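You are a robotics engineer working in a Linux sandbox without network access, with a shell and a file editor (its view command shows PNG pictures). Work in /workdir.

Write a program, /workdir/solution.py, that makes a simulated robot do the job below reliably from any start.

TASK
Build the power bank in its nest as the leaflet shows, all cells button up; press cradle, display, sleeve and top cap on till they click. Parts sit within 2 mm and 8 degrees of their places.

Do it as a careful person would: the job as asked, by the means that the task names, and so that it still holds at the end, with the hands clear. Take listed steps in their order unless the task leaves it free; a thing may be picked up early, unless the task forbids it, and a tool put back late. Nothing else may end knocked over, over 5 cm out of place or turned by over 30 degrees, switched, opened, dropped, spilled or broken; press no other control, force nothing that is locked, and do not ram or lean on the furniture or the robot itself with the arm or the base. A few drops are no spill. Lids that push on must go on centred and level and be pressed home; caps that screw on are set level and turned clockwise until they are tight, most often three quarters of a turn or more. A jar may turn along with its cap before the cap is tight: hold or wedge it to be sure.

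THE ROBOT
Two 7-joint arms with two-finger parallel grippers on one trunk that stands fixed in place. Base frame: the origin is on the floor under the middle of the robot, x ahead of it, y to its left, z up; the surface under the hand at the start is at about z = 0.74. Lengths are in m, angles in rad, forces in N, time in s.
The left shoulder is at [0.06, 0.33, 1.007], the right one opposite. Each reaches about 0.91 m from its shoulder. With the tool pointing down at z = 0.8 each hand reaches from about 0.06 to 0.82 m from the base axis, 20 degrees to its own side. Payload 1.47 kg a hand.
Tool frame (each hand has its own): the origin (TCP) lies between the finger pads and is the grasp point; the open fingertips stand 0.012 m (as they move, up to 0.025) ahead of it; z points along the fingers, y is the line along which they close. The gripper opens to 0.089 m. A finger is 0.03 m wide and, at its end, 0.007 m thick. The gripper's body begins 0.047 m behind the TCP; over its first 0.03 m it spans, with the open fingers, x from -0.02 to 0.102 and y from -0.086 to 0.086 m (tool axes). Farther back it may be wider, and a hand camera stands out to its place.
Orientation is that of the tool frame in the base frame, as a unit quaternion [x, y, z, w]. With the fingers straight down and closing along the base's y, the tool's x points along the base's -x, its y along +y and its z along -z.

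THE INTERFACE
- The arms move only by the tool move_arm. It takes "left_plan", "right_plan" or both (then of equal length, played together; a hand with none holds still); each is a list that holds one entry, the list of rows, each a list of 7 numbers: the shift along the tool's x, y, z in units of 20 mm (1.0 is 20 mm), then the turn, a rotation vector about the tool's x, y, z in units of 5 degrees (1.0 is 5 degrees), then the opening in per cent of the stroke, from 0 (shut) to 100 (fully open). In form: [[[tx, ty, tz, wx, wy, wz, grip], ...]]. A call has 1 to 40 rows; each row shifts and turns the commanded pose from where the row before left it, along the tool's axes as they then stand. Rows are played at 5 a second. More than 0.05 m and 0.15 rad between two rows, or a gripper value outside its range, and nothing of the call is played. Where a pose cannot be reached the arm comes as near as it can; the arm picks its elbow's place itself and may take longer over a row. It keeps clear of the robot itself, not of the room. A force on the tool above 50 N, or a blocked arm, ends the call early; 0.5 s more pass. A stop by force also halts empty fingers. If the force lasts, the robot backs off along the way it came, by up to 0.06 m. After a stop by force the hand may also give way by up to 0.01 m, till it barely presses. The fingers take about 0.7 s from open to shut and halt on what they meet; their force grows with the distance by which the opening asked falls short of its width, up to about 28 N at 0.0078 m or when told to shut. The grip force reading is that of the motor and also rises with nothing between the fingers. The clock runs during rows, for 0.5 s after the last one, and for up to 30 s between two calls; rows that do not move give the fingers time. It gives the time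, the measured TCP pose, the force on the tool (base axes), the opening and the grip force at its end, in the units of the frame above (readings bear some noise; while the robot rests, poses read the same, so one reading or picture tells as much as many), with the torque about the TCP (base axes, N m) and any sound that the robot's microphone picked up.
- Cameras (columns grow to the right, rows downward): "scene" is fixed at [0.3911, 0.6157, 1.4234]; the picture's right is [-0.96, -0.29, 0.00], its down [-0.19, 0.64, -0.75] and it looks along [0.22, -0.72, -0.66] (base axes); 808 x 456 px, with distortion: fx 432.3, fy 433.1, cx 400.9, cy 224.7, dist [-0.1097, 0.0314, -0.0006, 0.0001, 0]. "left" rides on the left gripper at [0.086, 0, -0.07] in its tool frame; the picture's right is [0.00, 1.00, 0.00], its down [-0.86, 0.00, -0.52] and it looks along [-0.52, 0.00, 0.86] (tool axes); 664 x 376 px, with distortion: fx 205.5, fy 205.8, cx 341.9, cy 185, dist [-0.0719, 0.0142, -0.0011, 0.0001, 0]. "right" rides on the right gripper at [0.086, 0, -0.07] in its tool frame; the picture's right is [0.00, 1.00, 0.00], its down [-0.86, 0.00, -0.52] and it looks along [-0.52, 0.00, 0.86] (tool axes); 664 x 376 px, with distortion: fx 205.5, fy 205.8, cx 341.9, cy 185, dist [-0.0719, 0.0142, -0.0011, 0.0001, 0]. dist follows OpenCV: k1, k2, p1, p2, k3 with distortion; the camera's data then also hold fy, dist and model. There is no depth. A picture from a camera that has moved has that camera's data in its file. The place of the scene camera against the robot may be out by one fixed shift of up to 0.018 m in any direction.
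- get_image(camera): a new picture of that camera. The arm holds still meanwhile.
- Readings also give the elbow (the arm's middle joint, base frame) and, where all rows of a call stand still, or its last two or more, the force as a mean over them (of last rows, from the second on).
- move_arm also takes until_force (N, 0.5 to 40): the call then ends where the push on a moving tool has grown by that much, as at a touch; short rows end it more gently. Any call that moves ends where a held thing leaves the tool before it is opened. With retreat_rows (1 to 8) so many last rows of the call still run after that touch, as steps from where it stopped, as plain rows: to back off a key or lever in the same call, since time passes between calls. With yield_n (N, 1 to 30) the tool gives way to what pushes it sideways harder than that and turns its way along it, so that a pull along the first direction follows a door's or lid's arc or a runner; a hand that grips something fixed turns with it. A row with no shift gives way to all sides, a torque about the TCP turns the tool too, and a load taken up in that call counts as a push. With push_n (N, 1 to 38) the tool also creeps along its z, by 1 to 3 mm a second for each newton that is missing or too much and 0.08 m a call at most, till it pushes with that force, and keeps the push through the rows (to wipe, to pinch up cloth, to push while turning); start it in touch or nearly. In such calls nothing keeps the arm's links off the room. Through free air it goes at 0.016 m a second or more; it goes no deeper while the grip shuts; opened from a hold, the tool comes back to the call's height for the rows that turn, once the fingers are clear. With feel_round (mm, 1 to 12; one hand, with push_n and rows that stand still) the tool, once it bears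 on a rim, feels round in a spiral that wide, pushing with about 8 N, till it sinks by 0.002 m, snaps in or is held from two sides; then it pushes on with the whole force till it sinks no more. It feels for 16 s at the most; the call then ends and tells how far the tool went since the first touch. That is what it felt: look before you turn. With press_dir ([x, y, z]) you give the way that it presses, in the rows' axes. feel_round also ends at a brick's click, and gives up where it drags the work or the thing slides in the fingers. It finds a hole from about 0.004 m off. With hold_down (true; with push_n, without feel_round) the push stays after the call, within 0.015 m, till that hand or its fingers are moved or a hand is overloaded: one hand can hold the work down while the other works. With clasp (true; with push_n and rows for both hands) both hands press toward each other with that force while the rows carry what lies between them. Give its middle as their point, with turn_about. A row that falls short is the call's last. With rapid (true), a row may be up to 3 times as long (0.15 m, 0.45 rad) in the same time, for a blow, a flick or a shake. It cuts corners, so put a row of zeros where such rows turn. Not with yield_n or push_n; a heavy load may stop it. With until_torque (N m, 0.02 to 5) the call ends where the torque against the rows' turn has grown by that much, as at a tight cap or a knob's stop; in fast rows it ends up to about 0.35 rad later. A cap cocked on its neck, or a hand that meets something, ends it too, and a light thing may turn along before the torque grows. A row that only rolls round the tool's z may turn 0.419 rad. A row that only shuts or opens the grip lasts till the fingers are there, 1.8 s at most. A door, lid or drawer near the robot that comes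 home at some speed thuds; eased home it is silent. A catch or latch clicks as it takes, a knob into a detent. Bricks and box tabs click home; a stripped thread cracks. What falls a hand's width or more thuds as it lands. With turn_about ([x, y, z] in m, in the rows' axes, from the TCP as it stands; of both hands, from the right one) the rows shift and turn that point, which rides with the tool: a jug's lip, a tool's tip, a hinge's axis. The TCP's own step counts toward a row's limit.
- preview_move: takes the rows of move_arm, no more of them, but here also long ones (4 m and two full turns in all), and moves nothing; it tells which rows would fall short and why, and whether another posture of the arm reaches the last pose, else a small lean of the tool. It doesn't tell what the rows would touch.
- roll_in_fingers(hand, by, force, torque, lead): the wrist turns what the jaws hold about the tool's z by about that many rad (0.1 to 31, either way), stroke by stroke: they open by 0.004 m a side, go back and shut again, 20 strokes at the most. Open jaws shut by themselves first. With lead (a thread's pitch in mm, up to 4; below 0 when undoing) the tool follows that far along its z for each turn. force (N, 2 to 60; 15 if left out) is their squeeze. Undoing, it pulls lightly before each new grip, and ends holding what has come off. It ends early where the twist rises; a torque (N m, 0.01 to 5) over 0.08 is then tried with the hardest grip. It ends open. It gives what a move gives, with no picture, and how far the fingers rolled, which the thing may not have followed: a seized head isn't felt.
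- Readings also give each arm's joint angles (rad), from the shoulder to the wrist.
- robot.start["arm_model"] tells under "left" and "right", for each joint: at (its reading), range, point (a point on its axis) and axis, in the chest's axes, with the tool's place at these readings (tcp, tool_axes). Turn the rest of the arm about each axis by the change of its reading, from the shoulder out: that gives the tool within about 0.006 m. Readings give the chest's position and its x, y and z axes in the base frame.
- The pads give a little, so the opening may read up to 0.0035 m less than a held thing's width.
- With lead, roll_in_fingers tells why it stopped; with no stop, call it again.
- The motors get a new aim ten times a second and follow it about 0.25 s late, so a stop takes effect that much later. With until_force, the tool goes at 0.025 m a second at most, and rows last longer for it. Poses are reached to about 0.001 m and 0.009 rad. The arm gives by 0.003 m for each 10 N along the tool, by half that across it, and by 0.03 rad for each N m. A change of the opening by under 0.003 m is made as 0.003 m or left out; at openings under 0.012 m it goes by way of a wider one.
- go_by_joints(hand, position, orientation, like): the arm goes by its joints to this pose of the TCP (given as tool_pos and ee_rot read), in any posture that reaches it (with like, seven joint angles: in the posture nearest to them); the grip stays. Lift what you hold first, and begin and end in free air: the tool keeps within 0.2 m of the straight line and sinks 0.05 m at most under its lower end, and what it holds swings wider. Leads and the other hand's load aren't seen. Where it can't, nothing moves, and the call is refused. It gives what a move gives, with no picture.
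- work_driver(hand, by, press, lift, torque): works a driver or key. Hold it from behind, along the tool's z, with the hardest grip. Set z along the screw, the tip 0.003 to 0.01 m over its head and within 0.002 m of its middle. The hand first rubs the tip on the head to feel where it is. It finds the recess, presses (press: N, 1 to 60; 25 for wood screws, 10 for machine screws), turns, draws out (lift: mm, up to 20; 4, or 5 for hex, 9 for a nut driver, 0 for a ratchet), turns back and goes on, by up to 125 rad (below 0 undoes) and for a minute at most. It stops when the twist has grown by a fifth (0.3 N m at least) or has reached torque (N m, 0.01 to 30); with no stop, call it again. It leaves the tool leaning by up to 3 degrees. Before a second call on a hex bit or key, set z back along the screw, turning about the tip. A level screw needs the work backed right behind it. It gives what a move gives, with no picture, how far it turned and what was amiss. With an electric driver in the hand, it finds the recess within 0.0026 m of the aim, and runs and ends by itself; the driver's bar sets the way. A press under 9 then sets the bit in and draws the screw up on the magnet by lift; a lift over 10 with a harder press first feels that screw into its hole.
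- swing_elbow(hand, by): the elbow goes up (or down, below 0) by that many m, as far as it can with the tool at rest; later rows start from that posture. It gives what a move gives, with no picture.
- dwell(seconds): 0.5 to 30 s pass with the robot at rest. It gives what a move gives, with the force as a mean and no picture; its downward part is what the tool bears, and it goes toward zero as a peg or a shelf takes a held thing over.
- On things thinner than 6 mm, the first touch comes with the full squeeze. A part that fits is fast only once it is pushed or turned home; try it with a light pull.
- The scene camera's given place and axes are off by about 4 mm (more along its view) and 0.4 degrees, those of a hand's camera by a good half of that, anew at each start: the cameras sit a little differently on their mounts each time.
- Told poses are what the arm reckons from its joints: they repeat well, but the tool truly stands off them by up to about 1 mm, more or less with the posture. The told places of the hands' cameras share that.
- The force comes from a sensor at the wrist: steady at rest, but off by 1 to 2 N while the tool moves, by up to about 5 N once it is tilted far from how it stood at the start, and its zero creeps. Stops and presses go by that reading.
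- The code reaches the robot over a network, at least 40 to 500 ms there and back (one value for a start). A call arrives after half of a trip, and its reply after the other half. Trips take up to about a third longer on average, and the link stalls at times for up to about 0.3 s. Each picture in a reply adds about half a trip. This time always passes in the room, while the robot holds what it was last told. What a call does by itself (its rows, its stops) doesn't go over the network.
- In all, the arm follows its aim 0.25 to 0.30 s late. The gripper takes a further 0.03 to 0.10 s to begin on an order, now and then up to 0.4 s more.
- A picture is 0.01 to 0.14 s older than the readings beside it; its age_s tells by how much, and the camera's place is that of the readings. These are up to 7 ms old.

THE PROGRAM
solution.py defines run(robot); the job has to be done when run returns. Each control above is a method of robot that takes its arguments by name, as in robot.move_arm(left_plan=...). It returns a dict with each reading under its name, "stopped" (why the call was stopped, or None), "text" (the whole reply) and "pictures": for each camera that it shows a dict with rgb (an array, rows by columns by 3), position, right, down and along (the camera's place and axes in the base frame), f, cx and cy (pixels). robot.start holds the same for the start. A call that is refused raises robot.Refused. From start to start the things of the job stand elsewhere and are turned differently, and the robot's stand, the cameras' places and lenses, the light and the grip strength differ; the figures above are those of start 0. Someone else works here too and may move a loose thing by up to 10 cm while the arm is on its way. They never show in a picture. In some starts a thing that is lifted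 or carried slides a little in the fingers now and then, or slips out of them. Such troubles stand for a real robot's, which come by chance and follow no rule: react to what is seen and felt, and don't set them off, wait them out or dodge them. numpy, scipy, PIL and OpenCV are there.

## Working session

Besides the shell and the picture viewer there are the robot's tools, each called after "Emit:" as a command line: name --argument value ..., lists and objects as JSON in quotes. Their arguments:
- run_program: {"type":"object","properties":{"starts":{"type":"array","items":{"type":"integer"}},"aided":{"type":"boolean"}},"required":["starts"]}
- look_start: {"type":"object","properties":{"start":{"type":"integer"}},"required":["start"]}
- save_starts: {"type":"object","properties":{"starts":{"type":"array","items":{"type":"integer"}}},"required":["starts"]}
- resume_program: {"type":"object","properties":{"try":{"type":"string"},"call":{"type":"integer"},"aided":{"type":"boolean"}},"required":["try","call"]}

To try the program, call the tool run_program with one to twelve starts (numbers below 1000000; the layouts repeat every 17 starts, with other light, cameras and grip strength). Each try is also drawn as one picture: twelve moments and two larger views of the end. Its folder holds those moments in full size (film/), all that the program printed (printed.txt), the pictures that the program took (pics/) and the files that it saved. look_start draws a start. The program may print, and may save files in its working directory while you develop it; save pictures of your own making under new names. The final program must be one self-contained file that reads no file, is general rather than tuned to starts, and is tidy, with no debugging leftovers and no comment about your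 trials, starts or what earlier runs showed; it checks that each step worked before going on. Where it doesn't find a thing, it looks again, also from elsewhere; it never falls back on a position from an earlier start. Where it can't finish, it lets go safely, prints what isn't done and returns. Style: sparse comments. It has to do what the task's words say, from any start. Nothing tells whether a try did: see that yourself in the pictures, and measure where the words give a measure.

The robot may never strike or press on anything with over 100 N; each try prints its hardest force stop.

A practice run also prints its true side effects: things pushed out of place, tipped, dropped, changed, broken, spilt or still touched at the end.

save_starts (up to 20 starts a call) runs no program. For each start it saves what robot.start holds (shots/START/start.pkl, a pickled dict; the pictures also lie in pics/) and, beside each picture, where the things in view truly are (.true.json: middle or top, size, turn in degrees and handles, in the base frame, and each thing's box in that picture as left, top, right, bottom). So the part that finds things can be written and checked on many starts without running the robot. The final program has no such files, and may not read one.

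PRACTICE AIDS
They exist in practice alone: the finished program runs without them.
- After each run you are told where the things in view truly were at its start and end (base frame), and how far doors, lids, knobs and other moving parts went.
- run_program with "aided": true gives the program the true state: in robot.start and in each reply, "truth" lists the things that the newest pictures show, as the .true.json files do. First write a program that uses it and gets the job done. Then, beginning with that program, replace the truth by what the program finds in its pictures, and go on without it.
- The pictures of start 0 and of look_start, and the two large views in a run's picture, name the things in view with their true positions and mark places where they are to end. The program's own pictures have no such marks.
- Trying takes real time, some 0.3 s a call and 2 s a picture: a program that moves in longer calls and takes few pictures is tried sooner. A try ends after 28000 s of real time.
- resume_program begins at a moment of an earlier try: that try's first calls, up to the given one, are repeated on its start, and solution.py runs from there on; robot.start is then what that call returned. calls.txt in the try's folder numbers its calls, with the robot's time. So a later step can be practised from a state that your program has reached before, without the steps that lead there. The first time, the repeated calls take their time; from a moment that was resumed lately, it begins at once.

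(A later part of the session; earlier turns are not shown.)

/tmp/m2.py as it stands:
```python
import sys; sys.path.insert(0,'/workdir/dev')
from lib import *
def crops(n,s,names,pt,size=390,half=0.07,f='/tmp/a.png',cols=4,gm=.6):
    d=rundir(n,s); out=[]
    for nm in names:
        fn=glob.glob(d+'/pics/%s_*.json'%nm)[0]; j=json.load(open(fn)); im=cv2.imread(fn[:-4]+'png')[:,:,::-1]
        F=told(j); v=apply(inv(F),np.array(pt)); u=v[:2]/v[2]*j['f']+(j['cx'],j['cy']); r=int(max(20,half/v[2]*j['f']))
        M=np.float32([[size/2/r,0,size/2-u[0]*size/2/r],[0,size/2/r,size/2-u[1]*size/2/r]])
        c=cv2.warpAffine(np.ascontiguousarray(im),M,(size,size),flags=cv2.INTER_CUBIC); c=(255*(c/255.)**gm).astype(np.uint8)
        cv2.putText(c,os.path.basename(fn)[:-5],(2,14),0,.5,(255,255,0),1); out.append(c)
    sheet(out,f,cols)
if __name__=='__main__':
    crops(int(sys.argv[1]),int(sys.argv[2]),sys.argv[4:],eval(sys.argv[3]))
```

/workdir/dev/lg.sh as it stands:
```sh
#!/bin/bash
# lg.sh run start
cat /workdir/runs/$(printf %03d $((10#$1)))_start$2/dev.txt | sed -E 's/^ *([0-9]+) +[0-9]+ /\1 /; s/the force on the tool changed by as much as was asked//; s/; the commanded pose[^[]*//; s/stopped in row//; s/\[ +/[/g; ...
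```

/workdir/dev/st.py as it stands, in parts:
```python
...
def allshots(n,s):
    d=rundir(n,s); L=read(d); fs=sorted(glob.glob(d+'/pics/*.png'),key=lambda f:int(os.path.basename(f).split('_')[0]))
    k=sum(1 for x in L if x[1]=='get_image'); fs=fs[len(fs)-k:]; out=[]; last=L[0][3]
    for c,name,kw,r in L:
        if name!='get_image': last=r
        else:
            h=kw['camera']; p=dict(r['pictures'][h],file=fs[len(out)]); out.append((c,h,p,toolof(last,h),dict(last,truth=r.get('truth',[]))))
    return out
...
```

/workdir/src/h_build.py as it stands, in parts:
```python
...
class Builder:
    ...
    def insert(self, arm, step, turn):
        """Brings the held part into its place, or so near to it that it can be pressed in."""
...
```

```bash
cd /workdir; W=150 dev/lg.sh 072 194 | awk '/STEP 13/{p=1} p' | head -130; python3 dev/btn2.py 72; grep -c probe runs/072_*/dev.txt; grep -h "COMB" runs/072_*/dev.txt
```

```text
336 == STEP 13 charging board cpu 61
336 grasp left direct 0.9 [-0. 0. 20.27] 0 37
339 sight charging board 0.47 [-0.26 0.21 -0.01 -0. -0. 0.29] [599.81 320.38 760.1] 0.0 1
341 last look 0.45 [-0.1 0.16 -0.03 0. -0.2 -0.13]
343 gripped 36.8 [-0.25 -0.21 -0.06] [0.1 -0.2 -0.3]
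348 in hand charging board [0.46 0.43 0.43 0.41 0.4 0.38 0.13 0.11] [0.25 -0.08 0.03 -0.21 0.34 0.02]
348 track spacer 0.64 [-0.18 -0.37 -0.14 -0.07] [-0.19 -0.4 -0.14]
350 in hand charging board [0.48 0.45 0.45 0.33 0.27 0.3 0.21 0.17] [0.08 0.06 0.02 -0.08 0.03 0.06]
351 lower [0.14 -0.15 0.14] [-0.1 -0.5 0.4]
353 track spacer 0.54 [0.29 0.48 0.01 0.11] [0.1 0.07 -0.03]
353 inspect charging board 0.41 [0.4 -0.28 1.5 1.63 -1.9 -0.22] 0.24
353 == STEP 14 display cpu 64
353 grasp left direct 0.5 [-0. 0. 28.47] 0 14
358 sight display 0.58 [0.87 0.5 0.12 0.86 0.29 -1.21] [641.21 400.62 751.08] 0.9 2
360 last look 0.65 [-0.14 -0.19 -0.03 0.02 -0.14 1.43]
360 BOTH 0.61 [0.15 -0.04 0.12 0.87 -1.07 1.07]
360 AGAIN 0.65 [-0.05 -0.03 -0.05 -0. -0.02 0.04]
363 gripped 13.9 [0.07 -0.35 -0.12] [-0.3 -0.3 0.]
368 in hand display [0.7 0.7 0.69 0.68 0.66 0.65 -0.58 -0.6] [0.09 -0.04 0.03 0.1 0.48 -0.01]
368 track charging board 0.36 [-0.83 0.04 0.06 0.37] [-0.33 0.14 0.23]
370 in hand display [0.64 0.61 0.62 0.59 -0.61 -0.65 -0.62 -0.64] [-0.13 -0.01 -0. -0.08 0.06 0.01]
371 lower [0.29 0.27 1.41] [-0.2 -0.2 0.4]
372 push [570.12 59.73 4.21] 0.6 [0.1 -0.2 5.1] 0 
373 push [570.22 59.73 3.91] 0.5 [-0.9 0.3 10.2] 0 
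374 >>> heard: snap
374 push [569.62 59.73 2.81] 0.4 [0.3 -0.7 12.1] 1 
376 == STEP 15 button cpu 66
376 grasp left direct 4.0 [-10.39 6. 30.31] 0 9
379 sight button 0.69 [-0.78 0.01 -0. 0. 0. -0.] [617.03 107.83 751.25] 0.0 1
381 last look 0.67 [-0.28 0.3 -0.01 0. 0.01 -0.]
383 gripped 8.7 [-0.09 0.16 0.28] [-0.1 -0.3 -0.2]
388 in hand button [0.68 0.67 0.68 -0.28 -0.9 -0.94 -0.58 -0.59] [-0.26 -0.02 -0.02 0.01 -0.03 0.]
388 track charging board 0.42 [-0.12 -0.24 0.03 -0.32] [-0.45 -0.1 -0.09]
390 in hand button [0.69 0.67 0.66 -0.29 -0.6 -0.67 -0.6 -0.62] [-0.04 0.01 -0. 0.01 0.05 0.]
391 lower [0.23 0.35 -0.38] [-0.2 -0.4 0.2]
395 track charging board 0.38 [0.03 0.44 0.11 0.35] [-0.42 0.34 0.25]
395 toppled 0.7 0.44 70
395 inspect button 0.7 [-0.13 -0.28 -0.27 0.47 -0.38 0.] 0.54
395 == STEP 16 sleeve cpu 76
395 grasp left direct 11.9 [24. 22.86 41.] 6 82
395 grasp right direct 3.8 [-12. 0. 85.05] 0 47
400 sight sleeve 0.63 [-0.92 -4.79 -0.03 0.33 0.22 1.32] [410.3 -5.07 762.87] 89.8 2
402 last look 0.53 [-0.3 0.04 -1.02 -0.09 0.16 0.08]
404 gripped 81.5 [0.11 0.44 -0.64] [-0.5 0. 0.3]
409 in hand sleeve [0.57 0.53 -0.4 -0.42 -0.4 -0.42 0.43 0.4] [-1.87 -1.24 -0.29 0.45 -1.29 0.64]
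412 offered 0.67 [2.98 -4.19 -0.93 -0.47 -0.28 1.2] [-0.1 -0.8 -0.1]
414 offered 0.66 [0.17 -0.26 -0.92 -0.15 0.04 0.22] [-0.1 -0.8 -0.2]
416 gripped 46.7 [-0.62 0.33 0.12] [0.1 -0.8 0.7]
416 taken True [0.1 -0.8 0.7]
418 received 0.59 [-0.17 0.06 0.15 -0.16 -0.13 0.18]
424 in hand sleeve [0.47 0.44 0.44 0.43 0.47 0.43 0.43 0.46] SLID [0.09 -0.15 -0.41 -0.03 -0.21 -0.04]
424 track spacer 0.48 [-0.01 -0.37 0. 0.08] [-0.83 -0.06 0.44]
426 in hand sleeve [0.55 0.5 0.53 0.49 0.46 0.52 0.51 0.49] [0.11 -0.05 0.05 -0.11 0.26 0.06]
427 lower [-0.13 -0.03 68.98] [-0.3 0.4 0.6]
428 probe [0. 0.] [0.17 -0.03 0.] [-0.7 0.2 3.5]
429 probe [0.76 0.] [0.87 0.37 0.2] [-0.6 0.1 3.7]
430 probe [0.38 0.66] [0.67 0.67 0.2] [-0.5 -0.2 3.4]
431 probe [-0.38 0.66] [-0.33 0.77 -0.1] [-0.7 -0.3 3.8]
432 probe [-0.76 0.] [-0.33 0.57 -0.1] [-0.8 -0.2 3.8]
433 probe [-0.38 -0.66] [-0.63 -0.93 -2.7] [0. 0.5 -0.6]
433 FEEL [-0.63 -0.93 66.28] [0. 0.5 -0.6] 
434 lower [0.36 -0.17 0.08] [-0.1 0.1 0.5]
435 push [570. 52.9 2.98] 0.3 [0.6 0.6 4.7] 0 
436 push [569.9 52.9 2.98] 0.3 [0.4 0.5 9.4] 0 
437 push [570. 52.9 2.88] 0.3 [-0.5 -0.5 14.3] 0 
438 push [570. 52.9 2.88] 0.3 [-1.2 -1.1 19.6] 0 
444 push [569.5 66.2 5.6] 0.3 [-0.6 -0.2 5.1] 0 
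445 push [569.5 66.3 5.5] 0.1 [0.2 0.2 9.3] 0 
446 push [569.5 66.3 5.5] 0.1 [-0.6 -0.5 14.3] 0 
447 push [569.5 66.4 5.4] 0.1 [-2.1 -1.9 19.4] 0 
448 push [569.4 66.4 4.3] 0.3 [0.2 0.1 21.3] 0 
449 push [569.4 66.4 3.8] 0.3 [1.2 1.4 25.9] 0 
450 push [569.6 66.5 3.8] 0.1 [-3.2 -1.8 31.1] 0 
451 push [569.6 66.5 3.6] 0.1 [0.2 0.7 33.9] 0 
452 push [569.6 66.5 3.4] 0.2 [-0.6 -0.1 39.1] 0 
455 REGRIP 46.7 [-0.2 0.5 -0.1]
456 == STEP 16 sleeve cpu 94
456 grasp right direct 1.1 [0.04 -0.54 -2.3] 0 47
456 grasp left direct 0.4 [-0. 0. 85.05] 0 47
460 in hand sleeve [0.61 0.58 -0.36 -0.39 -0.36 -0.39 0.44 0.41] [-0.24 -0.35 -0.61 -0.51 0.63 0.09]
464 offered 0.66 [-1. -0.17 -0.61 -0.45 1.04 0.29] [0.2 0.1 -0.4]
466 offered 0.63 [-0.4 -0.42 0.56 -0.02 -0.12 -0.25] [0.1 0.2 -0.2]
468 gripped 46.7 [0.74 0.46 0.52] [0.6 0.6 0.2]
468 taken True [0.6 0.6 0.2]
470 received 0.64 [-0.34 -0.18 0.37 0.26 -0.1 0.21]
477 in hand sleeve [0.56 0.54 0.53 0.51 0.51 0.48 0.47 0.45] [-0.15 -0.07 -0.06 -0.09 -0.04 0.18]
477 track spacer 0.45 [0.05 -0.17 -0.01 -0.44] [-0.77 -0.23 0.01]
479 in hand sleeve [0.61 0.58 0.58 0.55 0.55 0.53 0.52 0.49] [0.1 0.06 -0.09 0.18 0.06 0.09]
480 lower [-0.3 0.15 0.78] [0.2 -0.2 0.2]
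481 push [569.52 65.33 3.48] 0.5 [0.7 0.3 5.4] 0 
482 push [569.52 65.23 3.38] 0.5 [-0.4 0.3 9.4] 0 
483 push [569.42 65.13 3.28] 0.4 [0.5 -0.4 14.3] 0 
484 >>> heard: snap
484 push [569.92 65.63 2.08] 0.4 [0. 0. 18.3] 1 
486 == STEP 17 top cap cpu 98
490 track charging board 0.47 [0.18 -0.02 -0.1 0.55] [-0.2 -0.21 0.45]
490 toppled 0.72 0.47 64
490 inspect button 0.72 [-0.33 -0.27 -0.12 0.18 -0.44 0.] 0.63
490 grasp left direct 1.5 [-0. 0. 29.05] 8 47
495 sight top cap 0.6 [0.23 -0.33 1.36 0.05 -1.24 -0.31] [434.81 -138.62 753.36] 8.7 2
497 last look 0.55 [-0.01 -0.08 -0.15 0.21 0.09 0.08]
499 gripped 46.7 [0.21 -0.04 -0.13] [-0.1 0. -0.1]
504 in hand top cap [0.56 0.54 0.55 0.52 0.52 0.49 0.49 0.46] [0.73 0.13 0.21 0.1 -0.31 0.22]
504 track spacer 0.44 [-0.17 0.21 0.01 -0.28] [-0.77 -0.04 0.28]
504 toppled 0.67 0.36 73
506 lower [-0.3 -1. 3.94] [-0.1 -1.2 0.1]
507 probe [0. 0.] [-0.3 -1.1 -0.2] [-1.1 -1.9 3.2]
508 probe [0.76 0.] [0.9 -1.6 0.9] [-1.2 0.1 5.]
509 probe [0.38 0.66] [0.5 0.8 0.4] [-2.5 0.9 4.7]
510 probe [-0.38 0.66] [-0.4 -1. -0.2] [-0.5 -2.1 2.7]
511 probe [-0.76 0.] [-0.7 -1.1 -0.7] [-0.1 -1.7 3.4]
512 probe [-0.38 -0.66] [-0.3 -1.2 -0.5] [-0.5 -0.1 2.8]
513 probe [0.38 -0.66] [-0. -1.1 -0.4] [-1.6 -0.5 2.6]
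514 probe [1.45 0.] [2. -0.3 1.] [-1.6 0.6 5.4]
515 probe [1.17 0.85] [2. 0.7 0.8] [-0.8 -0.3 3.7]
516 probe [0.45 1.38] [0.8 1.1 0.8] [-1.8 0.9 4.3]
517 probe [-0.45 1.38] [-0.4 0.9 0.1] [-1.4 0.1 4.7]
518 probe [-1.17 0.85] [-1. 0.8 1.9] [-1.9 1.5 5.8]
519 probe [-1.45 0.] [-1.2 -0.1 1.6] [-1.6 1.5 6.1]
520 probe [-1.17 -0.85] [-0.8 -0.6 1.6] [-1.9 1.3 6.3]
521 probe [-0.45 -1.38] [0.1 -1.6 -0.5] [-0.4 -0.1 2.7]
522 probe [0.45 -1.38] [0.6 -1.7 -0.4] [-1.7 0.2 3.]
523 probe [1.17 -0.85] [0.6 -1.4 -0.5] [-2. -0.5 3.3]
525 FEEL [-0.8 -1.9 3.54] [0.9 -0.4 4.4] 
530 in hand top cap [0.56 0.53 0.53 0.51 0.5 0.48 0.47 0.45] [0.04 0.13 -0.01 0.59 0.25 0.21]
530 track spacer 0.38 [0.23 1.24 0.06 0.25] [-0.54 1.2 0.53]
530 toppled 0.27 0.49 71
530 TROUBLE the button seems to have toppled
533 in hand top cap [0.67 0.65 0.68 0.65 0.65 0.62 0.46 0.43] SLID [-0.97 -0.32 1.31 0.3 -0.92 -0.4]
535 set down [-0.27 0.27 0.18] [-0.2 -0.3 0.3]
11 12
runs/072_start192/dev.txt:1
runs/072_start193/dev.txt:22
runs/072_start194/dev.txt:23
runs/072_start195/dev.txt:0
runs/072_start196/dev.txt:6
runs/072_start197/dev.txt:0
runs/072_start198/dev.txt:4
runs/072_start199/dev.txt:11
runs/072_start200/dev.txt:11
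runs/072_start201/dev.txt:6
runs/072_start202/dev.txt:4
runs/072_start203/dev.txt:1
```

View /tmp/a.png

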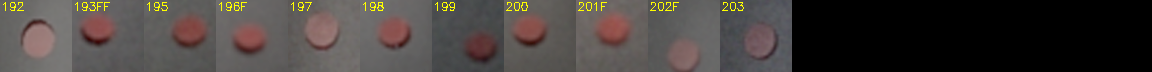

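```bash
cd /workdir; W=170 dev/lg.sh 072 194 | awk '/^535/{p=1} p' | head -40; for s in 192 193 196 198 199 200 201 202 203; do echo "-- $s"; grep -E "STEP 1[67]|lower|probe|FEEL|clicked cap" runs/072_start$s/dev.txt | awk '/STEP 16/{p=1} p' | sed 's/  */ /g' | cut -c1-90 | cut -d' ' -f4- | tr '\n' ';' | sed 's/probe//g' ; echo; done
```

```text
535 set down [-0.27 0.27 0.18] [-0.2 -0.3 0.3]
570 HUNT top cap True 0.61 [667.26 202.43 752.71] 0 [666.54 202.39 752.69] 0.0
570 == STEP 17 top cap cpu 128
575 track charging board 0.44 [0.26 -0.93 -0.07 0.69] [0.13 0.31 1.1]
575 toppled 0.46 0.57 68
575 inspect button 0.57 [-6.07 0.45 -3.15 -98.45 6.75 147.03] 0.46
575 grasp left STAGE 10.6 [-20.85 0. 22.11] 38 9
580 sight button 0.59 [-0.98 -0.09 0.13 -0.04 2.38 0.] [570.82 37.85 839.2] 70.1 2
582 last look 0.57 [-0.26 -0.15 -0.63 0.03 -0.02 0.]
582 BOTH 0.58 [-0.45 0. 1.11 -0.33 0.69 0.]
582 AGAIN 0.61 [-0.1 -0.04 0.01 0. -0.01 0.]
585 >>> heard: pop
585 gripped 0.0 [-0.52 1.31 -1.05] [1. -0.3 2.7]
586 TROUBLE the button was missed
645 == STEP 15 button cpu 182
645 TROUBLE the button is not to be seen
679 HUNT button False 0.0 [569.66 29.28 837.38] 83 [569.66 29.28 837.38] 83.1
711 == STEP 15 button cpu 193
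711 TROUBLE the button is not to be seen
769 == STEP 15 button cpu 202
769 TROUBLE the button is not to be seen
827 == STEP 15 button cpu 212
827 TROUBLE the button is not to be seen
885 == STEP 15 button cpu 221
885 TROUBLE the button is not to be seen
943 == STEP 15 button cpu 231
943 TROUBLE the button is not to be seen
1001 == STEP 15 button cpu 241
1001 TROUBLE the button is not to be seen
1059 == STEP 15 button cpu 248
1059 TROUBLE the button is not to be seen
1117 == STEP 15 button cpu 256
1117 TROUBLE the button is not to be seen
1175 == STEP 15 button cpu 265
1175 TROUBLE the button is not to be seen
1181 END cpu 265
-- 192
== STEP 16 sleeve cpu 55;lower [ 0.24 -0.57 68.45] [-0.5 -0.7 0.4]; [0. 0.] [-0.16 -0.37 -4.1 ] [-0.4 -0.7 -0.9];FEEL [-0.16 -0.37 64.35] [-0.4 -0.7 -0.9] ;lower [-0.16 0.43 -0.35] [-0.6 -0.6 0.3];== STEP 16 sleeve cpu 70;lower [ 0.18 -0.82 1.26] [ 0.3 -1.5 0.3];== STEP 17 top cap cpu 74;lower [ 0.15 -0.1 1.53] [-0.3 -0.6 0.2];clicked cap [ 0.89 -0.29 -0.1 0.06 0.28 -0.08];
-- 193
== STEP 16 sleeve cpu 53;lower [0.05 0.48 1.05] [ 0.5 -0.1 0.8];== STEP 17 top cap cpu 70;lower [ 0.14 -0.02 3.2 ] [ 0.1 -0.1 -0.2]; [0. 0.] [0.64 0.28 0.3 ] [-0.9 -0.8 3.8]; [0.76 0. ] [1.24 0.68 0.8 ] [-0.9 -1. 4.1]; [0.38 0.66] [ 0.04 0.48 -1. ] [-0.3 -1.2 2.6]; [-0.38 0.66] [-0.26 0.48 -1. ] [ 0.4 -1. 1.3]; [-0.76 0. ] [-0.66 0.28 -1.3 ] [0.8 0. 1.3]; [-0.38 -0.66] [-0.16 -0.72 1. ] [-0.6 -0.2 3.9]; [ 0.38 -0.66] [ 0.14 -0.12 -1. ] [0.1 0.8 1.8]; [1.45 0. ] [ 1.84 -0.12 1. ] [-0.1 -0.5 3.1]; [1.17 0.85] [1.44 0.78 0.8 ] [-1.2 -1.1 3.9]; [0.45 1.38] [0.54 1.78 0.7 ] [-1.4 -1.4 4.7]; [-0.45 1.38] [0.34 0.78 0.4 ] [-1.3 -2.2 4.1]; [-1.17 0.85] [-0.56 0.88 -1.2 ] [ 0.2 -1.2 2.6]; [-1.45 0. ] [-1.26 0.48 1. ] [-0.6 -1.1 4.1]; [-1.17 -0.85] [-0.86 -0.52 0.9 ] [-0.7 -0.9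 4.1]; [-0.45 -1.38] [-0.26 -1.62 0.9 ] [-0.1 -1.3 4. ]; [ 0.45 -1.38] [ 0.64 -1.22 1. ] [-1. -1.2 4.8]; [ 1.17 -0.85] [ 1.74 -0.82 1.1 ] [-0.9 -1. 4. ];FEEL [-3.66 0.08 2.7 ] [4.4 1.9 3.2] ;lower [0.06 0.32 4.44] [ 0.2 -0.2 0.6]; [0. 0.] [ 0.36 0.12 -0.2 ] [-0.2 -0.3 3.8]; [0.76 0. ] [ 1.16 0.42 -0.3 ] [-1. -0.8 3.7]; [0.38 0.66] [0.46 1.22 0.1 ] [-1.4 -0.1 4. ]; [-0.38 0.66] [-0.24 1.12 -0.3 ] [-0.5 -1.1 3.3]; [-0.76 0. ] [-0.54 -0.18 -2.1 ] [-0.3 -0.5 1.5];FEEL [-0.54 -0.18 2.34] [-0.3 -0.5 1.5] ;clicked cap [ 0.26 0.03 0.16 -0.47 -0.54 0.28];
-- 196
== STEP 16 sleeve cpu 69;lower [-0.07 -1. 1.2 ] [ 0.4 -1.1 0.7];== STEP 17 top cap cpu 87;lower [-0.23 0.41 4.57] [ 0. -0.2 0.8]; [0. 0.] [ 0.27 0.51 -0.4 ] [-1. -1.4 4.6]; [0.76 0. ] [ 0.87 -0.49 -0.8 ] [-0.3 -1.6 3. ]; [0.38 0.66] [ 0.57 1.31 -0.5 ] [-0.4 -1. 4.1]; [-0.38 0.66] [ 0.27 0.81 -0.5 ] [-0.4 -0.8 4. ]; [-0.76 0. ] [-0.43 0.91 -0.5 ] [-1. -1.4 4.6]; [-0.38 -0.66] [-0.13 -0.79 -2.6 ] [ 0.7 -0.5 2.3];FEEL [-0.13 -0.79 1.97] [ 0.7 -0.5 2.3] ;clicked cap [ 0.53 0.06 0.14 0.85 0.37 -0.09];
-- 198
== STEP 16 sleeve cpu 60;lower [ 0.33 -0.04 67.83] [-0.9 -0.1 1. ]; [0. 0.] [ 0.33 -0.44 -0.2 ] [-0.9 0.2 4.2]; [0.76 0. ] [ 1.53 -0.14 0.9 ] [-1.1 0.6 4.5]; [0.38 0.66] [1.23 0.36 0.8 ] [-1. 0.4 4.6]; [-0.38 0.66] [-0.07 0.86 -3.4 ] [-0.5 -0.2 0.2];FEEL [-0.07 0.86 64.43] [-0.5 -0.2 0.2] ;lower [ 0.31 0.2 -0.27] [-0.8 0.3 1.2];== STEP 16 sleeve cpu 79;lower [ 0.26 -0.98 25.68] [-0.5 -0.2 0.1];FEEL [ 0.46 -1.88 0.78] [-3.8 -1.7 6. ] ;== STEP 17 top cap cpu 84;lower [-0.16 0.37 0.11] [-0.7 1.9 1. ];lower [0.27 0.37 2.1 ] [-0.7 1. 1.5];clicked cap [-0.27 -0. 0.53 -0.18 0.51 0.34];
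-- 199
== STEP 16 sleeve cpu 87;== STEP 16 sleeve cpu 98;== STEP 16 sleeve cpu 111;== STEP 16 sleeve cpu 146;== STEP 16 sleeve cpu 208;lower [ 0.34 -0.36 69. ] [-0.3 0.6 0.7]; [0. 0.] [ 0.44 -0.36 -0.2 ] [-0.5 0.8 2.9]; [0.76 0. ] [ 0.64 0.54 -1.4 ] [-0.5 0.4 1.9];FEEL [ 0.64 0.54 67.6 ] [-0.5 0.4 1.9] ;lower [ 0.47 -0.53 68.92] [-0.3 0.6 0.4]; [0. 0.] [ 0.47 -0.23 -0.2 ] [-0.6 0.4 3.5]; [0.76 0. ] [ 1.37 -0.53 -0.2 ] [-1.3 1. 4.1]; [0.38 0.66] [ 1.27 0.27 -0.1 ] [-1. 1.1 3.6]; [-0.38 0.66] [-0.23 0.37 -0.4 ] [-0.5 0.6 2.6]; [-0.76 0. ] [-0.73 -0.23 -1.6 ] [-0.2 0.5 1.4];FEEL [-0.73 -0.23 67.32] [-0.2 0.5 1.4] ;lower [ 0.04 -0.13 67.02] [-0.2 0.4 0.2]; [0. 0.] [ 0.04 -0.73 -0.1 ] [-0.6 0.7 2.7]; [0.76 0. ] [ 1.64 -0.43 1.7 ] [-1.2 1.1 5. ]; [0.38 0.66] [1.14 0.07 1.6 ] [-1.1 0.9 5.5]; [-0.38 0.66] [-0.36 0.97 -2.7 ] [ 0. 0.5 -0.5];FEEL [-0.36 0.97 64.32] [ 0. 0.5 -0.5] ;lower [0.12 0.31 0.22] [0.2 0.6 0. ];== STEP 16 sleeve cpu 224;lower [ 0.18 -1.53 0.86] [ 0.5 -1.6 0.4];== STEP 17 top cap cpu 230;lower [ 0.23 -0.36 2.67] [ 0.5 -1. -0.1];clicked cap [ 0.03 -0.2 0.24 -0.16 -0.06 0.11];
-- 200
== STEP 16 sleeve cpu 53;== STEP 16 sleeve cpu 63;lower [ 0.29 -0.34 77.73] [-0.7 0. 0.5]; [0. 0.] [ 0.29 -0.24 -0.3 ] [-0.9 -0.1 2.7]; [0.76 0. ] [0.99 0.26 0.7 ] [-1.3 -0.1 5.4]; [0.38 0.66] [ 0.69 0.76 -0.5 ] [-1. -0.3 2.3]; [-0.38 0.66] [-0.11 0.66 -0.6 ] [-1. -0.4 2.8]; [-0.76 0. ] [-0.81 -0.04 -2.8 ] [-0.6 0.1 -0.6];FEEL [-0.81 -0.04 74.93] [-0.6 0.1 -0.6] ;lower [ 0.16 -0.14 67.73] [-0.6 -0.1 0.3]; [0. 0.] [ 0.26 0.06 -0.2 ] [-1.3 -0.1 2.9]; [0.76 0. ] [ 0.86 0.16 -0.4 ] [-1. 0. 3.5]; [0.38 0.66] [-0.04 0.26 -0.2 ] [-1.2 -0.2 2.7]; [-0.38 0.66] [-0.54 0.46 -0.4 ] [-1.2 -0.3 2.8]; [-0.76 0. ] [-0.94 -0.24 -0.3 ] [-0.4 0.2 2.2]; [-0.38 -0.66] [-0.44 -1.04 -2.9 ] [-0.4 0.3 -0.8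];FEEL [-0.44 -1.04 64.83] [-0.4 0.3 -0.8] ;lower [ 0.24 -0.68 0.03] [ 0.4 -0.7 0.3];== STEP 16 sleeve cpu 79;lower [-0.19 0.58 25.71] [-1. 0.3 -0.4];FEEL [-1.69 0.78 1.41] [ 0.6 -1.1 1.1] : it sank and bears again, or is held from;== STEP 17 top cap cpu 84;lower [ 0.01 -0.12 2.84] [-0.5 -0.3 -0.4];clicked cap [ 0.02 -0.12 0.71 -0.98 0.6 -0.08];
-- 201
== STEP 16 sleeve cpu 154;lower [-0.31 0.23 12.91] [ 0.6 -0.8 -0.7];FEEL [-0.41 -0.27 0.81] [-0.5 0.6 4.1] ;== STEP 17 top cap cpu 173;lower [0.07 0.71 4.4 ] [-0.4 0.4 0.2]; [0. 0.] [ 0.47 0.91 -0.3 ] [-1. 0.2 2.7]; [0.76 0. ] [ 1.57 0.21 -0.4 ] [-2.3 -0.5 4.3]; [0.38 0.66] [ 1.07 1.21 -0.3 ] [-1.4 -0.3 3.1]; [-0.38 0.66] [ 0.57 1.11 -0.4 ] [-1.7 -0.7 3.7]; [-0.76 0. ] [-0.53 0.61 -0.4 ] [-2. 0.4 2.9]; [-0.38 -0.66] [-0.33 -0.69 -2.5 ] [-0.8 0.3 0.8];FEEL [-0.33 -0.69 1.9 ] [-0.8 0.3 0.8] ;clicked cap [ 0.22 -0.22 0.46 -0.23 1.02 0.14];
-- 202
== STEP 16 sleeve cpu 53;lower [ 0.22 -0.17 0.18] [-0.5 -0.2 0.7];== STEP 16 sleeve cpu 70;lower [ 0.13 0.6 25.86] [-0.3 0.2 0.6];FEEL [0.93 1.7 0.36] [-0.3 0.1 1.1] : it sank and bears again, or is held from;== STEP 17 top cap cpu 74;lower [-0.33 -0.07 5.17] [-1. -0.1 1.2]; [0. 0.] [ 0.07 0.03 -0.3 ] [-1.7 0.7 4. ]; [0.76 0. ] [ 1.27 0.03 -0.3 ] [-2.2 0.4 4.2]; [0.38 0.66] [ 0.47 0.53 -0.8 ] [-2.2 0.5 3.5]; [-0.38 0.66] [-0.63 0.43 -2.2 ] [-0.6 0. 1.4];FEEL [-0.63 0.43 2.97] [-0.6 0. 1.4] ;clicked cap [-1.37 0.03 -0.06 -0.09 1.32 -0.17];
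-- 203
== STEP 16 sleeve cpu 54;lower [-0.2 -0.49 68.14] [-0.5 1.6 0.9]; [0. 0.] [ 0.1 -0.39 -2.7 ] [-1.1 1.4 0.4];FEEL [ 0.1 -0.39 65.44] [-1.1 1.4 0.4] ;lower [-0.1 -0.09 28.04] [-0.1 1.4 0.7];FEEL [-1.2 0.81 0.84] [-1.4 1.4 1.7] : it sank and bears again, or is held from;== STEP 17 top cap cpu 75;lower [ 0.25 -0.29 2.67] [-1. 1.4 0.1];clicked cap [ 0.27 -0.12 0.09 -0.31 1.1 0.15];
```

```bash
cd /workdir; python3 - <<'EOF'
import sys; sys.path.insert(0,'/workdir/dev')
from st import *
print([(x[0],os.path.basename(x[2]['file'])[:-4]) for x in allshots(72,194) if 484<x[0]<640])
EOF
grep -n "def cap_faces" -A16 src/c_parts.py;  grep -n "def sleeve_faces" -A8 src/c_parts.py
```

```text
[(488, '535_left'), (490, '537_left'), (493, '540_left'), (495, '542_left'), (497, '544_left'), (504, '551_left'), (530, '578_left'), (533, '582_left'), (539, '588_left'), (542, '591_left'), (545, '594_left'), (548, '597_left'), (553, '602_right'), (556, '605_right'), (559, '608_right'), (562, '611_right'), (567, '617_left'), (570, '620_left'), (573, '623_left'), (575, '625_left'), (578, '629_left'), (580, '631_left'), (582, '633_left'), (590, '641_left'), (593, '644_left'), (596, '647_left'), (599, '650_left'), (604, '655_right'), (607, '658_right'), (610, '661_right'), (613, '664_right'), (616, '667_right'), (619, '671_right'), (622, '674_right'), (625, '677_right'), (628, '680_right'), (633, '685_left'), (636, '688_left'), (639, '691_left')]
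89:def cap_faces():
90-    holes = [(-26.2, -7.85, 6.5, 2.8), (-26.2, 7.85, 6.5, 2.8), (6.2, 0, 9.9, 4.75), (29.2, 0, 3.6, 3.6)]
91-    outline, hole = oblong(0, 0, 43.55, 23.3), circle(29.2, 0, 3.6)
92-    faces = grille(43.55, 23.3, holes, 11.3, 12.95, 'cap', 'window') + walls(outline, 4, 11.3, 'cap')
93-    faces += band(circle(29.2, 0, 5.4), 12.95, hole, 12.95, 'cap') + walls(hole[::-1], 11.3, 12.95, 'window')
94-    faces += grille(41.95, 21.7, [(0, 0, 40.75, 20.5)], 0, 11.3, 'lip', 'lip')
95-    faces += band(oblong(0, 0, 41.95, 21.7), 4, outline, 4, 'lip') + lid(oblong(-26.2, 0, 6.5, 2.2), 12.97, 'print')
96-    for i, hole in enumerate(holes):
97-        faces += lid(oblong(*hole), 11.3, f'view{i}')
98-    return faces
99-
100-
101-def finger_faces(opening):
102-    tip, y = tip_ahead(opening) / MM - 0.9, opening / 2 / MM
103-    layers = ((bevelled(tip - 37.7, tip - 0.3, 14.7, 1.7), 0, 1.5), (bevelled(tip - 38, tip, 16.1, 1.7), 1.5, 6.9),
104-              (bevelled(tip - 48, tip - 7.8, 7.8, 3), 6.9, 14))
105-    return [(np.roll(corners, -1, 1), shade) for side in (-1, 1) for outline, y0, y1 in layers
85:def sleeve_faces():
86-    return grille(43.65, 23.2, [(0, 0, 42.15, 21.7)], 0, 82, 'rim', 'lining', 'sleeve')
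87-
88-
89-def cap_faces():
90-    holes = [(-26.2, -7.85, 6.5, 2.8), (-26.2, 7.85, 6.5, 2.8), (6.2, 0, 9.9, 4.75), (29.2, 0, 3.6, 3.6)]
91-    outline, hole = oblong(0, 0, 43.55, 23.3), circle(29.2, 0, 3.6)
92-    faces = grille(43.55, 23.3, holes, 11.3, 12.95, 'cap', 'window') + walls(outline, 4, 11.3, 'cap')
93-    faces += band(circle(29.2, 0, 5.4), 12.95, hole, 12.95, 'cap') + walls(hole[::-1], 11.3, 12.95, 'window')
```

```bash
cd /workdir; python3 - <<'EOF'
import sys; sys.path.insert(0,'/tmp')
from m2 import *
crops(72,194,['537','551','578','625','629','631','633','671'],(0.57,0.045,0.84),size=380,half=0.045)
EOF
sed -n '/^class Bench/,$p' src/f_find.py
```

```text
class Bench:
    """The table with its mat, the leaflet and everything that has been found on it."""

    def __init__(self, pictures):
        self.table, self.things, self.stands, self.decoys, self.failed = 0.74, [], [], [], []
        self.first_pictures, self.at_first = pictures, []
        views = [View(picture, []) for picture in pictures]
        green = slice_through(views, self.table + MAT)['mat'] > 0.5
        outlines, _ = cv2.findContours(cv2.morphologyEx(green.astype(np.uint8), cv2.MORPH_CLOSE, np.ones((5, 5))),
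                                       cv2.RETR_EXTERNAL, cv2.CHAIN_APPROX_NONE)
        rim = AREA[0, 0] + max(outlines, key=cv2.contourArea)[:, 0] * GRID
        middle = (rim.min(0) + rim.max(0)) / 2
        self.mat = np.array([[self.commonest(rim[side * (rim[:, i] - middle[i]) > 0, i]) for i in (0, 1)]
                             for side in (-1, 1)])
        self.leaflet = self.find_leaflet(slice_through(views, self.table))

    @staticmethod
    def commonest(values):
        return values[np.argmax((np.abs(values - values[:, None]) < GRID / 2).sum(1))]

    def find_leaflet(self, layers):
        """The leaflet's foot is the long step from dull to bright behind the mat."""
        glow, green = layers['glow'], layers['mat']
        step = (np.roll(glow, -1, 1) - np.roll(glow, 1, 1)).clip(-0.4, 0.4) * (1 - np.roll(green, 2, 1))
        step[np.abs(AREA[..., 0] - self.mat[1, 0] - 0.03) > 0.05] = 0
        best = (-1, None)
        for yaw in np.arange(-10, 10.1, 0.5):
            line = np.zeros((211, 41), np.float32)
            line[np.arange(211), np.round(20 - (np.arange(211) - 105) * np.tan(np.radians(yaw))).astype(int)] = 1
            score = cv2.filter2D(step, -1, line, borderType=cv2.BORDER_CONSTANT)
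            if score.max() > best[0]:
                best = score.max(), shift(*AREA.reshape(-1, 2)[score.argmax()], self.table) @ spin('z', yaw)
        return Thing(LEAFLET, best[1])

    def ground(self, xy, soft=1e-6, margin=0.0):
        inside = np.minimum(xy - self.mat[0], self.mat[1] - xy).min(-1) + margin
        return self.table + MAT * ramp(inside, -soft, soft)

    def grounded(self, kind, T):
        """T made level and put on the ground, or on a stand."""
        middle = apply(T, kind.shape.middle)
        level = levelled(pose(middle, T[:3, :3]), 60) @ pose(-kind.shape.middle)
        gap = apply(level, kind.shape.corners)[:, 2].min() - self.ground(middle[:2])
        near = not self.stands or any(norm((stand.middle - middle)[:2]) < 0.03 for stand in self.stands)
        return raised(level, STAND * (kind in STANDS and near and gap > STAND / 2) - gap)

    def settled(self, kind, T):
        level = self.grounded(kind, T)
        change = offsets(inv(T) @ level)
        return level if norm(change[:3]) < 3.7 and norm(change[3:]) < 2.5 else T

    def lies_flat(self, kind, T):
        even = np.ptp(self.ground(apply(T, kind.shape.corners)[:, :2], 2 * MM)) == 0
        return even and norm(offsets(inv(T) @ self.grounded(kind, T))) < 0.8

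    def unrest(self, kind, T):
        """How unlikely it is that a thing lies like this: sunk into something, or with nothing to bear it."""
        points, middle = apply(T, dots(kind)), apply(T, kind.shape.middle)
        unseen_stand = STAND * (kind in STANDS and not self.stands)
        gaps = points[:, 2] - self.ground(points[:, :2], 3 * MM) - unseen_stand
        others = dots_of(self.around(middle))
        touching = cKDTree(others).query(points, distance_upper_bound=4.5 * MM)[0] < 1
        core = (kind.size / 2 - 2.6 * MM) * (1 if kind.period else (0.75, 0.75, 1)) * (kind in (CELL, DISPLAY, BUTTON))
        pierced = (np.abs(apply(inv(T), others) - kind.shape.middle) < core).all(1).any()
        feet = (points - middle)[(gaps < 3 * MM) | touching, :2]
        overhang = -(feet @ np.transpose(circle(0, 0, 1))).max(0, initial=-1).min()
        return ramp(-gaps.min(), 2 * MM, 6 * MM) + ramp(overhang, 0, 6 * MM) + 2 * pierced

    def novelty(self, thing, pictures):
        """The share of the edges round a thing that it explains and the other things do not."""
        others = [other for other in self.around(thing.middle) if other is not thing]
        shapes, left = (merged(others + [thing], thing.T), merged(others, thing.T)), np.ones(2)
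        for picture in pictures:
            window = Window(picture, thing.kind.shape, thing.T)
            window.valid &= grow(window.draw(quads_of([thing]), 1)[1] > window.draw(quads_of(others), 1)[1], 4)
            both, bare = (window.compare(shape, thing.T) or dict(left=0, whole=0) for shape in shapes)
            left += both['left'], bare['left'] + both['whole'] - bare['whole']
        return 1 - left[0] / left[1]

    def ceiling(self, carried):
        """The height above which the way is free."""
        tops = [thing.top[2] for thing in self.things if thing is not carried and not thing.lost]
        return max(tops + [self.table + MAT + CELL.size[2]]) + 0.02

    def has_room_for(self, tool):
        """Whether the hand keeps to the table's width."""
        return np.abs(gripper_corners(tool, STROKE / 2)[:, 1] - self.mat[:, 1].mean()).max() < 0.52

    def all(self, kind):
        return [thing for thing in self.things if thing.kind is kind]

    def around(self, point):
        return [other for other in self.things + self.stands if norm(other.middle - point) < 0.18] + [self.leaflet]

    def missing(self):
        return [kind for kind in KINDS if len(self.all(kind)) < kind.count]

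    def outline_guesses(self, kind, rests, views):
        size = np.abs(rests[0][:3, :3]) @ kind.size
        ground = self.ground(AREA, max(size[:2]) / 2)
        layers = slice_through(views, ground + (kind.level if rests is UPRIGHT else size[2]))
        score, turn = outline_scores(layers, kind, size)
        turns = (0, 90) if kind is SLEEVE and rests is not UPRIGHT else (0, 180) if kind.period == 360 else (0,)
        for spot in peaks(score, 5, min(size[:2]) / 2 + 0.008):
            middle = shift(*AREA[spot], ground[spot] + size[2] / 2)
            yield (score[spot] * (1 if rests is kind.rests[0] else 0.85),
                   [middle @ spin('z', turn[spot] + yaw) @ rest @ pose(-kind.shape.middle)
                    for yaw in turns for rest in rests])

    def cell_guesses(self, views):
        """Teal spots near the ground, each with the rod through it that is teal in all views; then pale tops."""
        ground = self.ground(AREA, 0.005)
        score = blur(slice_through(views, ground + 0.012)['teal'] ** 2
                     + 0.5 * slice_through(views, ground + 0.04)['teal'] ** 2, 2.5)
        turns = np.array([spin('z', yaw) @ spin('y', tilt) for tilt in range(0, 91, 15)
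                          for yaw in (range(0, 360, 15) if tilt else [0])])
        probes = [(x, y, z) for z in (-26, -13, 0, 13, 26) for x, y in circle(0, 0, 4.5, 4)]
        probes = np.array(probes + [(x, y, 32) for x, y in circle(0, 0, 4.5, 4)]) * MM
        shifts = np.array(list(itertools.product(range(-30, 31, 3), range(-30, 31, 3), [0]))) * MM
        axes = turns[:, :3, 2]
        for spot in peaks(score, 4, 0.014):
            foot = np.r_[AREA[spot], ground[spot]]
            middles = foot + shifts[:, None] + np.outer(0.0325 * axes[:, 2] + 0.009 * np.hypot(*axes[:, :2].T), UP)
            aside = np.linalg.norm(np.cross(middles - foot - 0.012 * UP, axes), axis=2)
            near = aside < 0.007 + 0.007 * axes[:, 2] ** 50
            middles, chosen = middles[near], turns[np.nonzero(near)[1]]
            seen = [view.at(middles[:, None] + probes @ chosen[:, :3, :3].transpose(0, 2, 1)) for view in views]
            teal, pale = (sum(tone[name] * w ** 0.3 for tone, w in seen) / (sum(w ** 0.3 for _, w in seen) + 0.1)
                          for name in ('teal', 'pale'))
            stance, teal = np.digitize(chosen[:, 2, 2], (0.01, 0.99)), teal[:, :-4].mean(1)
            worth = teal * (1 + 0.7 * pale[:, -4:].mean(1) * (stance == 2))
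            best = [i for i in (np.argmax(worth * (stance == k)) for k in range(3)) if worth[i] > worth.max() - 0.2]
            yield teal.max(), [pose(middles[i]) @ chosen[i] @ flip @ pose(-CELL.shape.middle)
                               for i in best for flip in UPRIGHT + FLIPPED]
        tops = slice_through(views, ground + CELL.size[2])['pale']
        for spot in peaks(blur(tops, 1.5) - 1.5 * blur(tops, 6), 2, 0.014):
            yield 0.4, [shift(*AREA[spot], ground[spot])]

    def guesses(self, kind, views, rests):
        return self.cell_guesses(views) if kind is CELL else self.outline_guesses(kind, rests, views)

    def views(self, pictures):
        return [View(picture, self.things + self.stands + [self.leaflet]) for picture in pictures]

    def examine(self, kind, poses, views, tumbled=False):
        """The best fit from these poses in the nearest views; a thing that has tumbled is tried in other ways too."""
        pictures = nearest(views, Thing(kind, poses[0]))
        zooms, cover = (0.5, 1.0) if kind.size.max() > 0.05 else (1.0,), quads_of(self.things)

        def attempt(T, pictures, zooms, rounds, free=tumbled):
            leeway = (5, 5, 5, 15, 15, 15) if free else (5, 5, 4, 8, 8, 8)
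            if not free and self.lies_flat(kind, T):
                leeway = (5, 5, 5 if kind in STANDS and not self.stands else 0.3 if tumbled else 1, 0.5, 0.5, 8)
            match = fit(kind.shape, T, pictures, leeway, zooms, cover, rounds)
            match.T, match.score = kind.unrolled(match.T), match.score * min(1, match.contrast / kind.contrast)
            if tumbled and rounds > 4:
                match.score = min(match.score, (match.score + 2 * self.novelty(Thing(kind, match.T), pictures)) / 2.5)
                match.score -= 0.02 * free + 0.15 * self.unrest(kind, match.T)
            return match

        def sift(poses):
            if len(poses) > 4:
                rough = sorted((attempt(T, pictures[:2], zooms[:1], 4) for T in poses), key=lambda match: -match.score)
                poses = [match.T for match in rough[:3]]
            return [attempt(T, pictures, zooms, 8) for T in poses]

        best, random = Match(kind.shape, poses[0], []), np.random.default_rng(len(views))
        if not tumbled:
            return best_of(sift(poses))
        while True:
            matches = sift(poses)
            matches.append(attempt(self.grounded(kind, best_of(matches).T), pictures, zooms, 8, free=False))
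            before, best = best, best_of([best, *matches])
            if best.score < before.score + 0.02:
                return best
            scatter = np.repeat([kind.size.max() / 40, 0.2], 3)
            turns = [twist(random.normal(0, scatter)) for _ in range(8)] + HALF_TURNS + ON_SIDE + ON_END
            poses = [kind.turned(best.T, turn) for turn in turns]

    def is_taken(self, thing):
        return any(norm(other.middle - thing.middle) < 0.008 for other in self.all(thing.kind))

    def follow(self, nest, pictures):
        """Moves all things along with the nest if the mat under them has slid."""
        others = [thing for thing in self.things if thing is not nest]
        match = fit(NEST.shape, nest.T, nearest(self.views(pictures), nest), (5, 5, 0, 0, 0, 2), cover=quads_of(others))
        log('  follow', round(float(match.score), 2), offsets(inv(nest.T) @ match.T), quiet=norm((match.T - nest.T)[:2, 3]) < 1.5 * MM)
        if match.score > NEST.good / 2 and norm((match.T - nest.T)[:2, 3]) > 2 * MM:
            correction = match.T @ inv(nest.T)
            for thing in self.things + self.stands:
                thing.T = correction @ thing.T

    def confirm(self, thing, views):
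        """Adds a thing if it is seen where it is thought to lie."""
        kind, pictures = thing.kind, nearest(views, thing)
        match = fit(kind.shape, thing.T, pictures, (2, 2, 1, 1, 1, 3), cover=quads_of(self.things))
        seen = Thing(kind, match.T)
        log('  confirm', kind.name, round(float(match.score), 2), round(self.novelty(seen, pictures), 2), offsets(inv(thing.T) @ match.T), quiet=True)
        if (match.score > kind.good - 0.08 and norm(seen.middle - thing.middle) < 4 * MM and not match.reversed
                and self.novelty(seen, pictures) > kind.good / 2):
            self.things.append(thing)

    def search(self, kind, pictures):
        """Adds the things of this kind that lie as they usually do."""
        while kind in self.missing():
            views, best = self.views(pictures), (0, None)
            for hint, poses in self.guesses(kind, views, kind.rests[0]):
                if 0.9 * hint < best[0]:
                    continue
                match = self.examine(kind, poses, views)
                thing = Thing(kind, self.settled(kind, match.T))
                log('  found', kind.name, round(float(hint), 2), round(float(match.score), 2), thing.middle / MM, round(tilt_of(thing.T)), quiet=True)
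                if match.score > kind.good and hint * match.score > best[0] and not self.is_taken(thing):
                    best = hint * match.score, thing
                    if kind.count > 1 and match.score > 0.55:
                        break
            if not best[1]:
                return
            self.things.append(best[1])

    def likeliest(self, kind, pictures, hunches):
        """Where a missing thing of this kind seems to be, however it lies."""
        views, best = self.views(pictures), (0.1, None)
        traces = Traces(self, kind, views)
        guesses = [*traces.guesses(), *(poses for rests in kind.rests for _, poses in self.guesses(kind, views, rests))]
        guesses = [(max(map(traces.share, poses)), poses) for poses in guesses]
        guesses += [(max(traces.share(T), 0.7), [T]) for T in hunches if self.unrest(kind, T) < 1]
        for share, poses in sorted(guesses, key=lambda guess: -guess[0]):
            weight = min(1, 0.3 + share)
            if share < 0.25 or best[0] > weight * (kind.good + 0.2):
                break
            if best[1] and best[0] > kind.good and norm(Thing(kind, poses[0]).middle - best[1].middle) < 3 * MM:
                continue
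            match = self.examine(kind, poses, views, tumbled=True)
            thing = Thing(kind, match.T)
            doubt = 0.2 * sum(d.kind is kind and norm(d.middle - thing.middle) < 0.012 for d in self.decoys)
            log('  likely', kind.name, round(float(share), 2), round(float(match.score), 2), thing.middle / MM, round(tilt_of(thing.T)), len(poses), quiet=True)
            if weight * (match.score - doubt) > best[0] and not self.is_taken(thing):
                best = weight * (match.score - doubt), thing
        return best[1]
```

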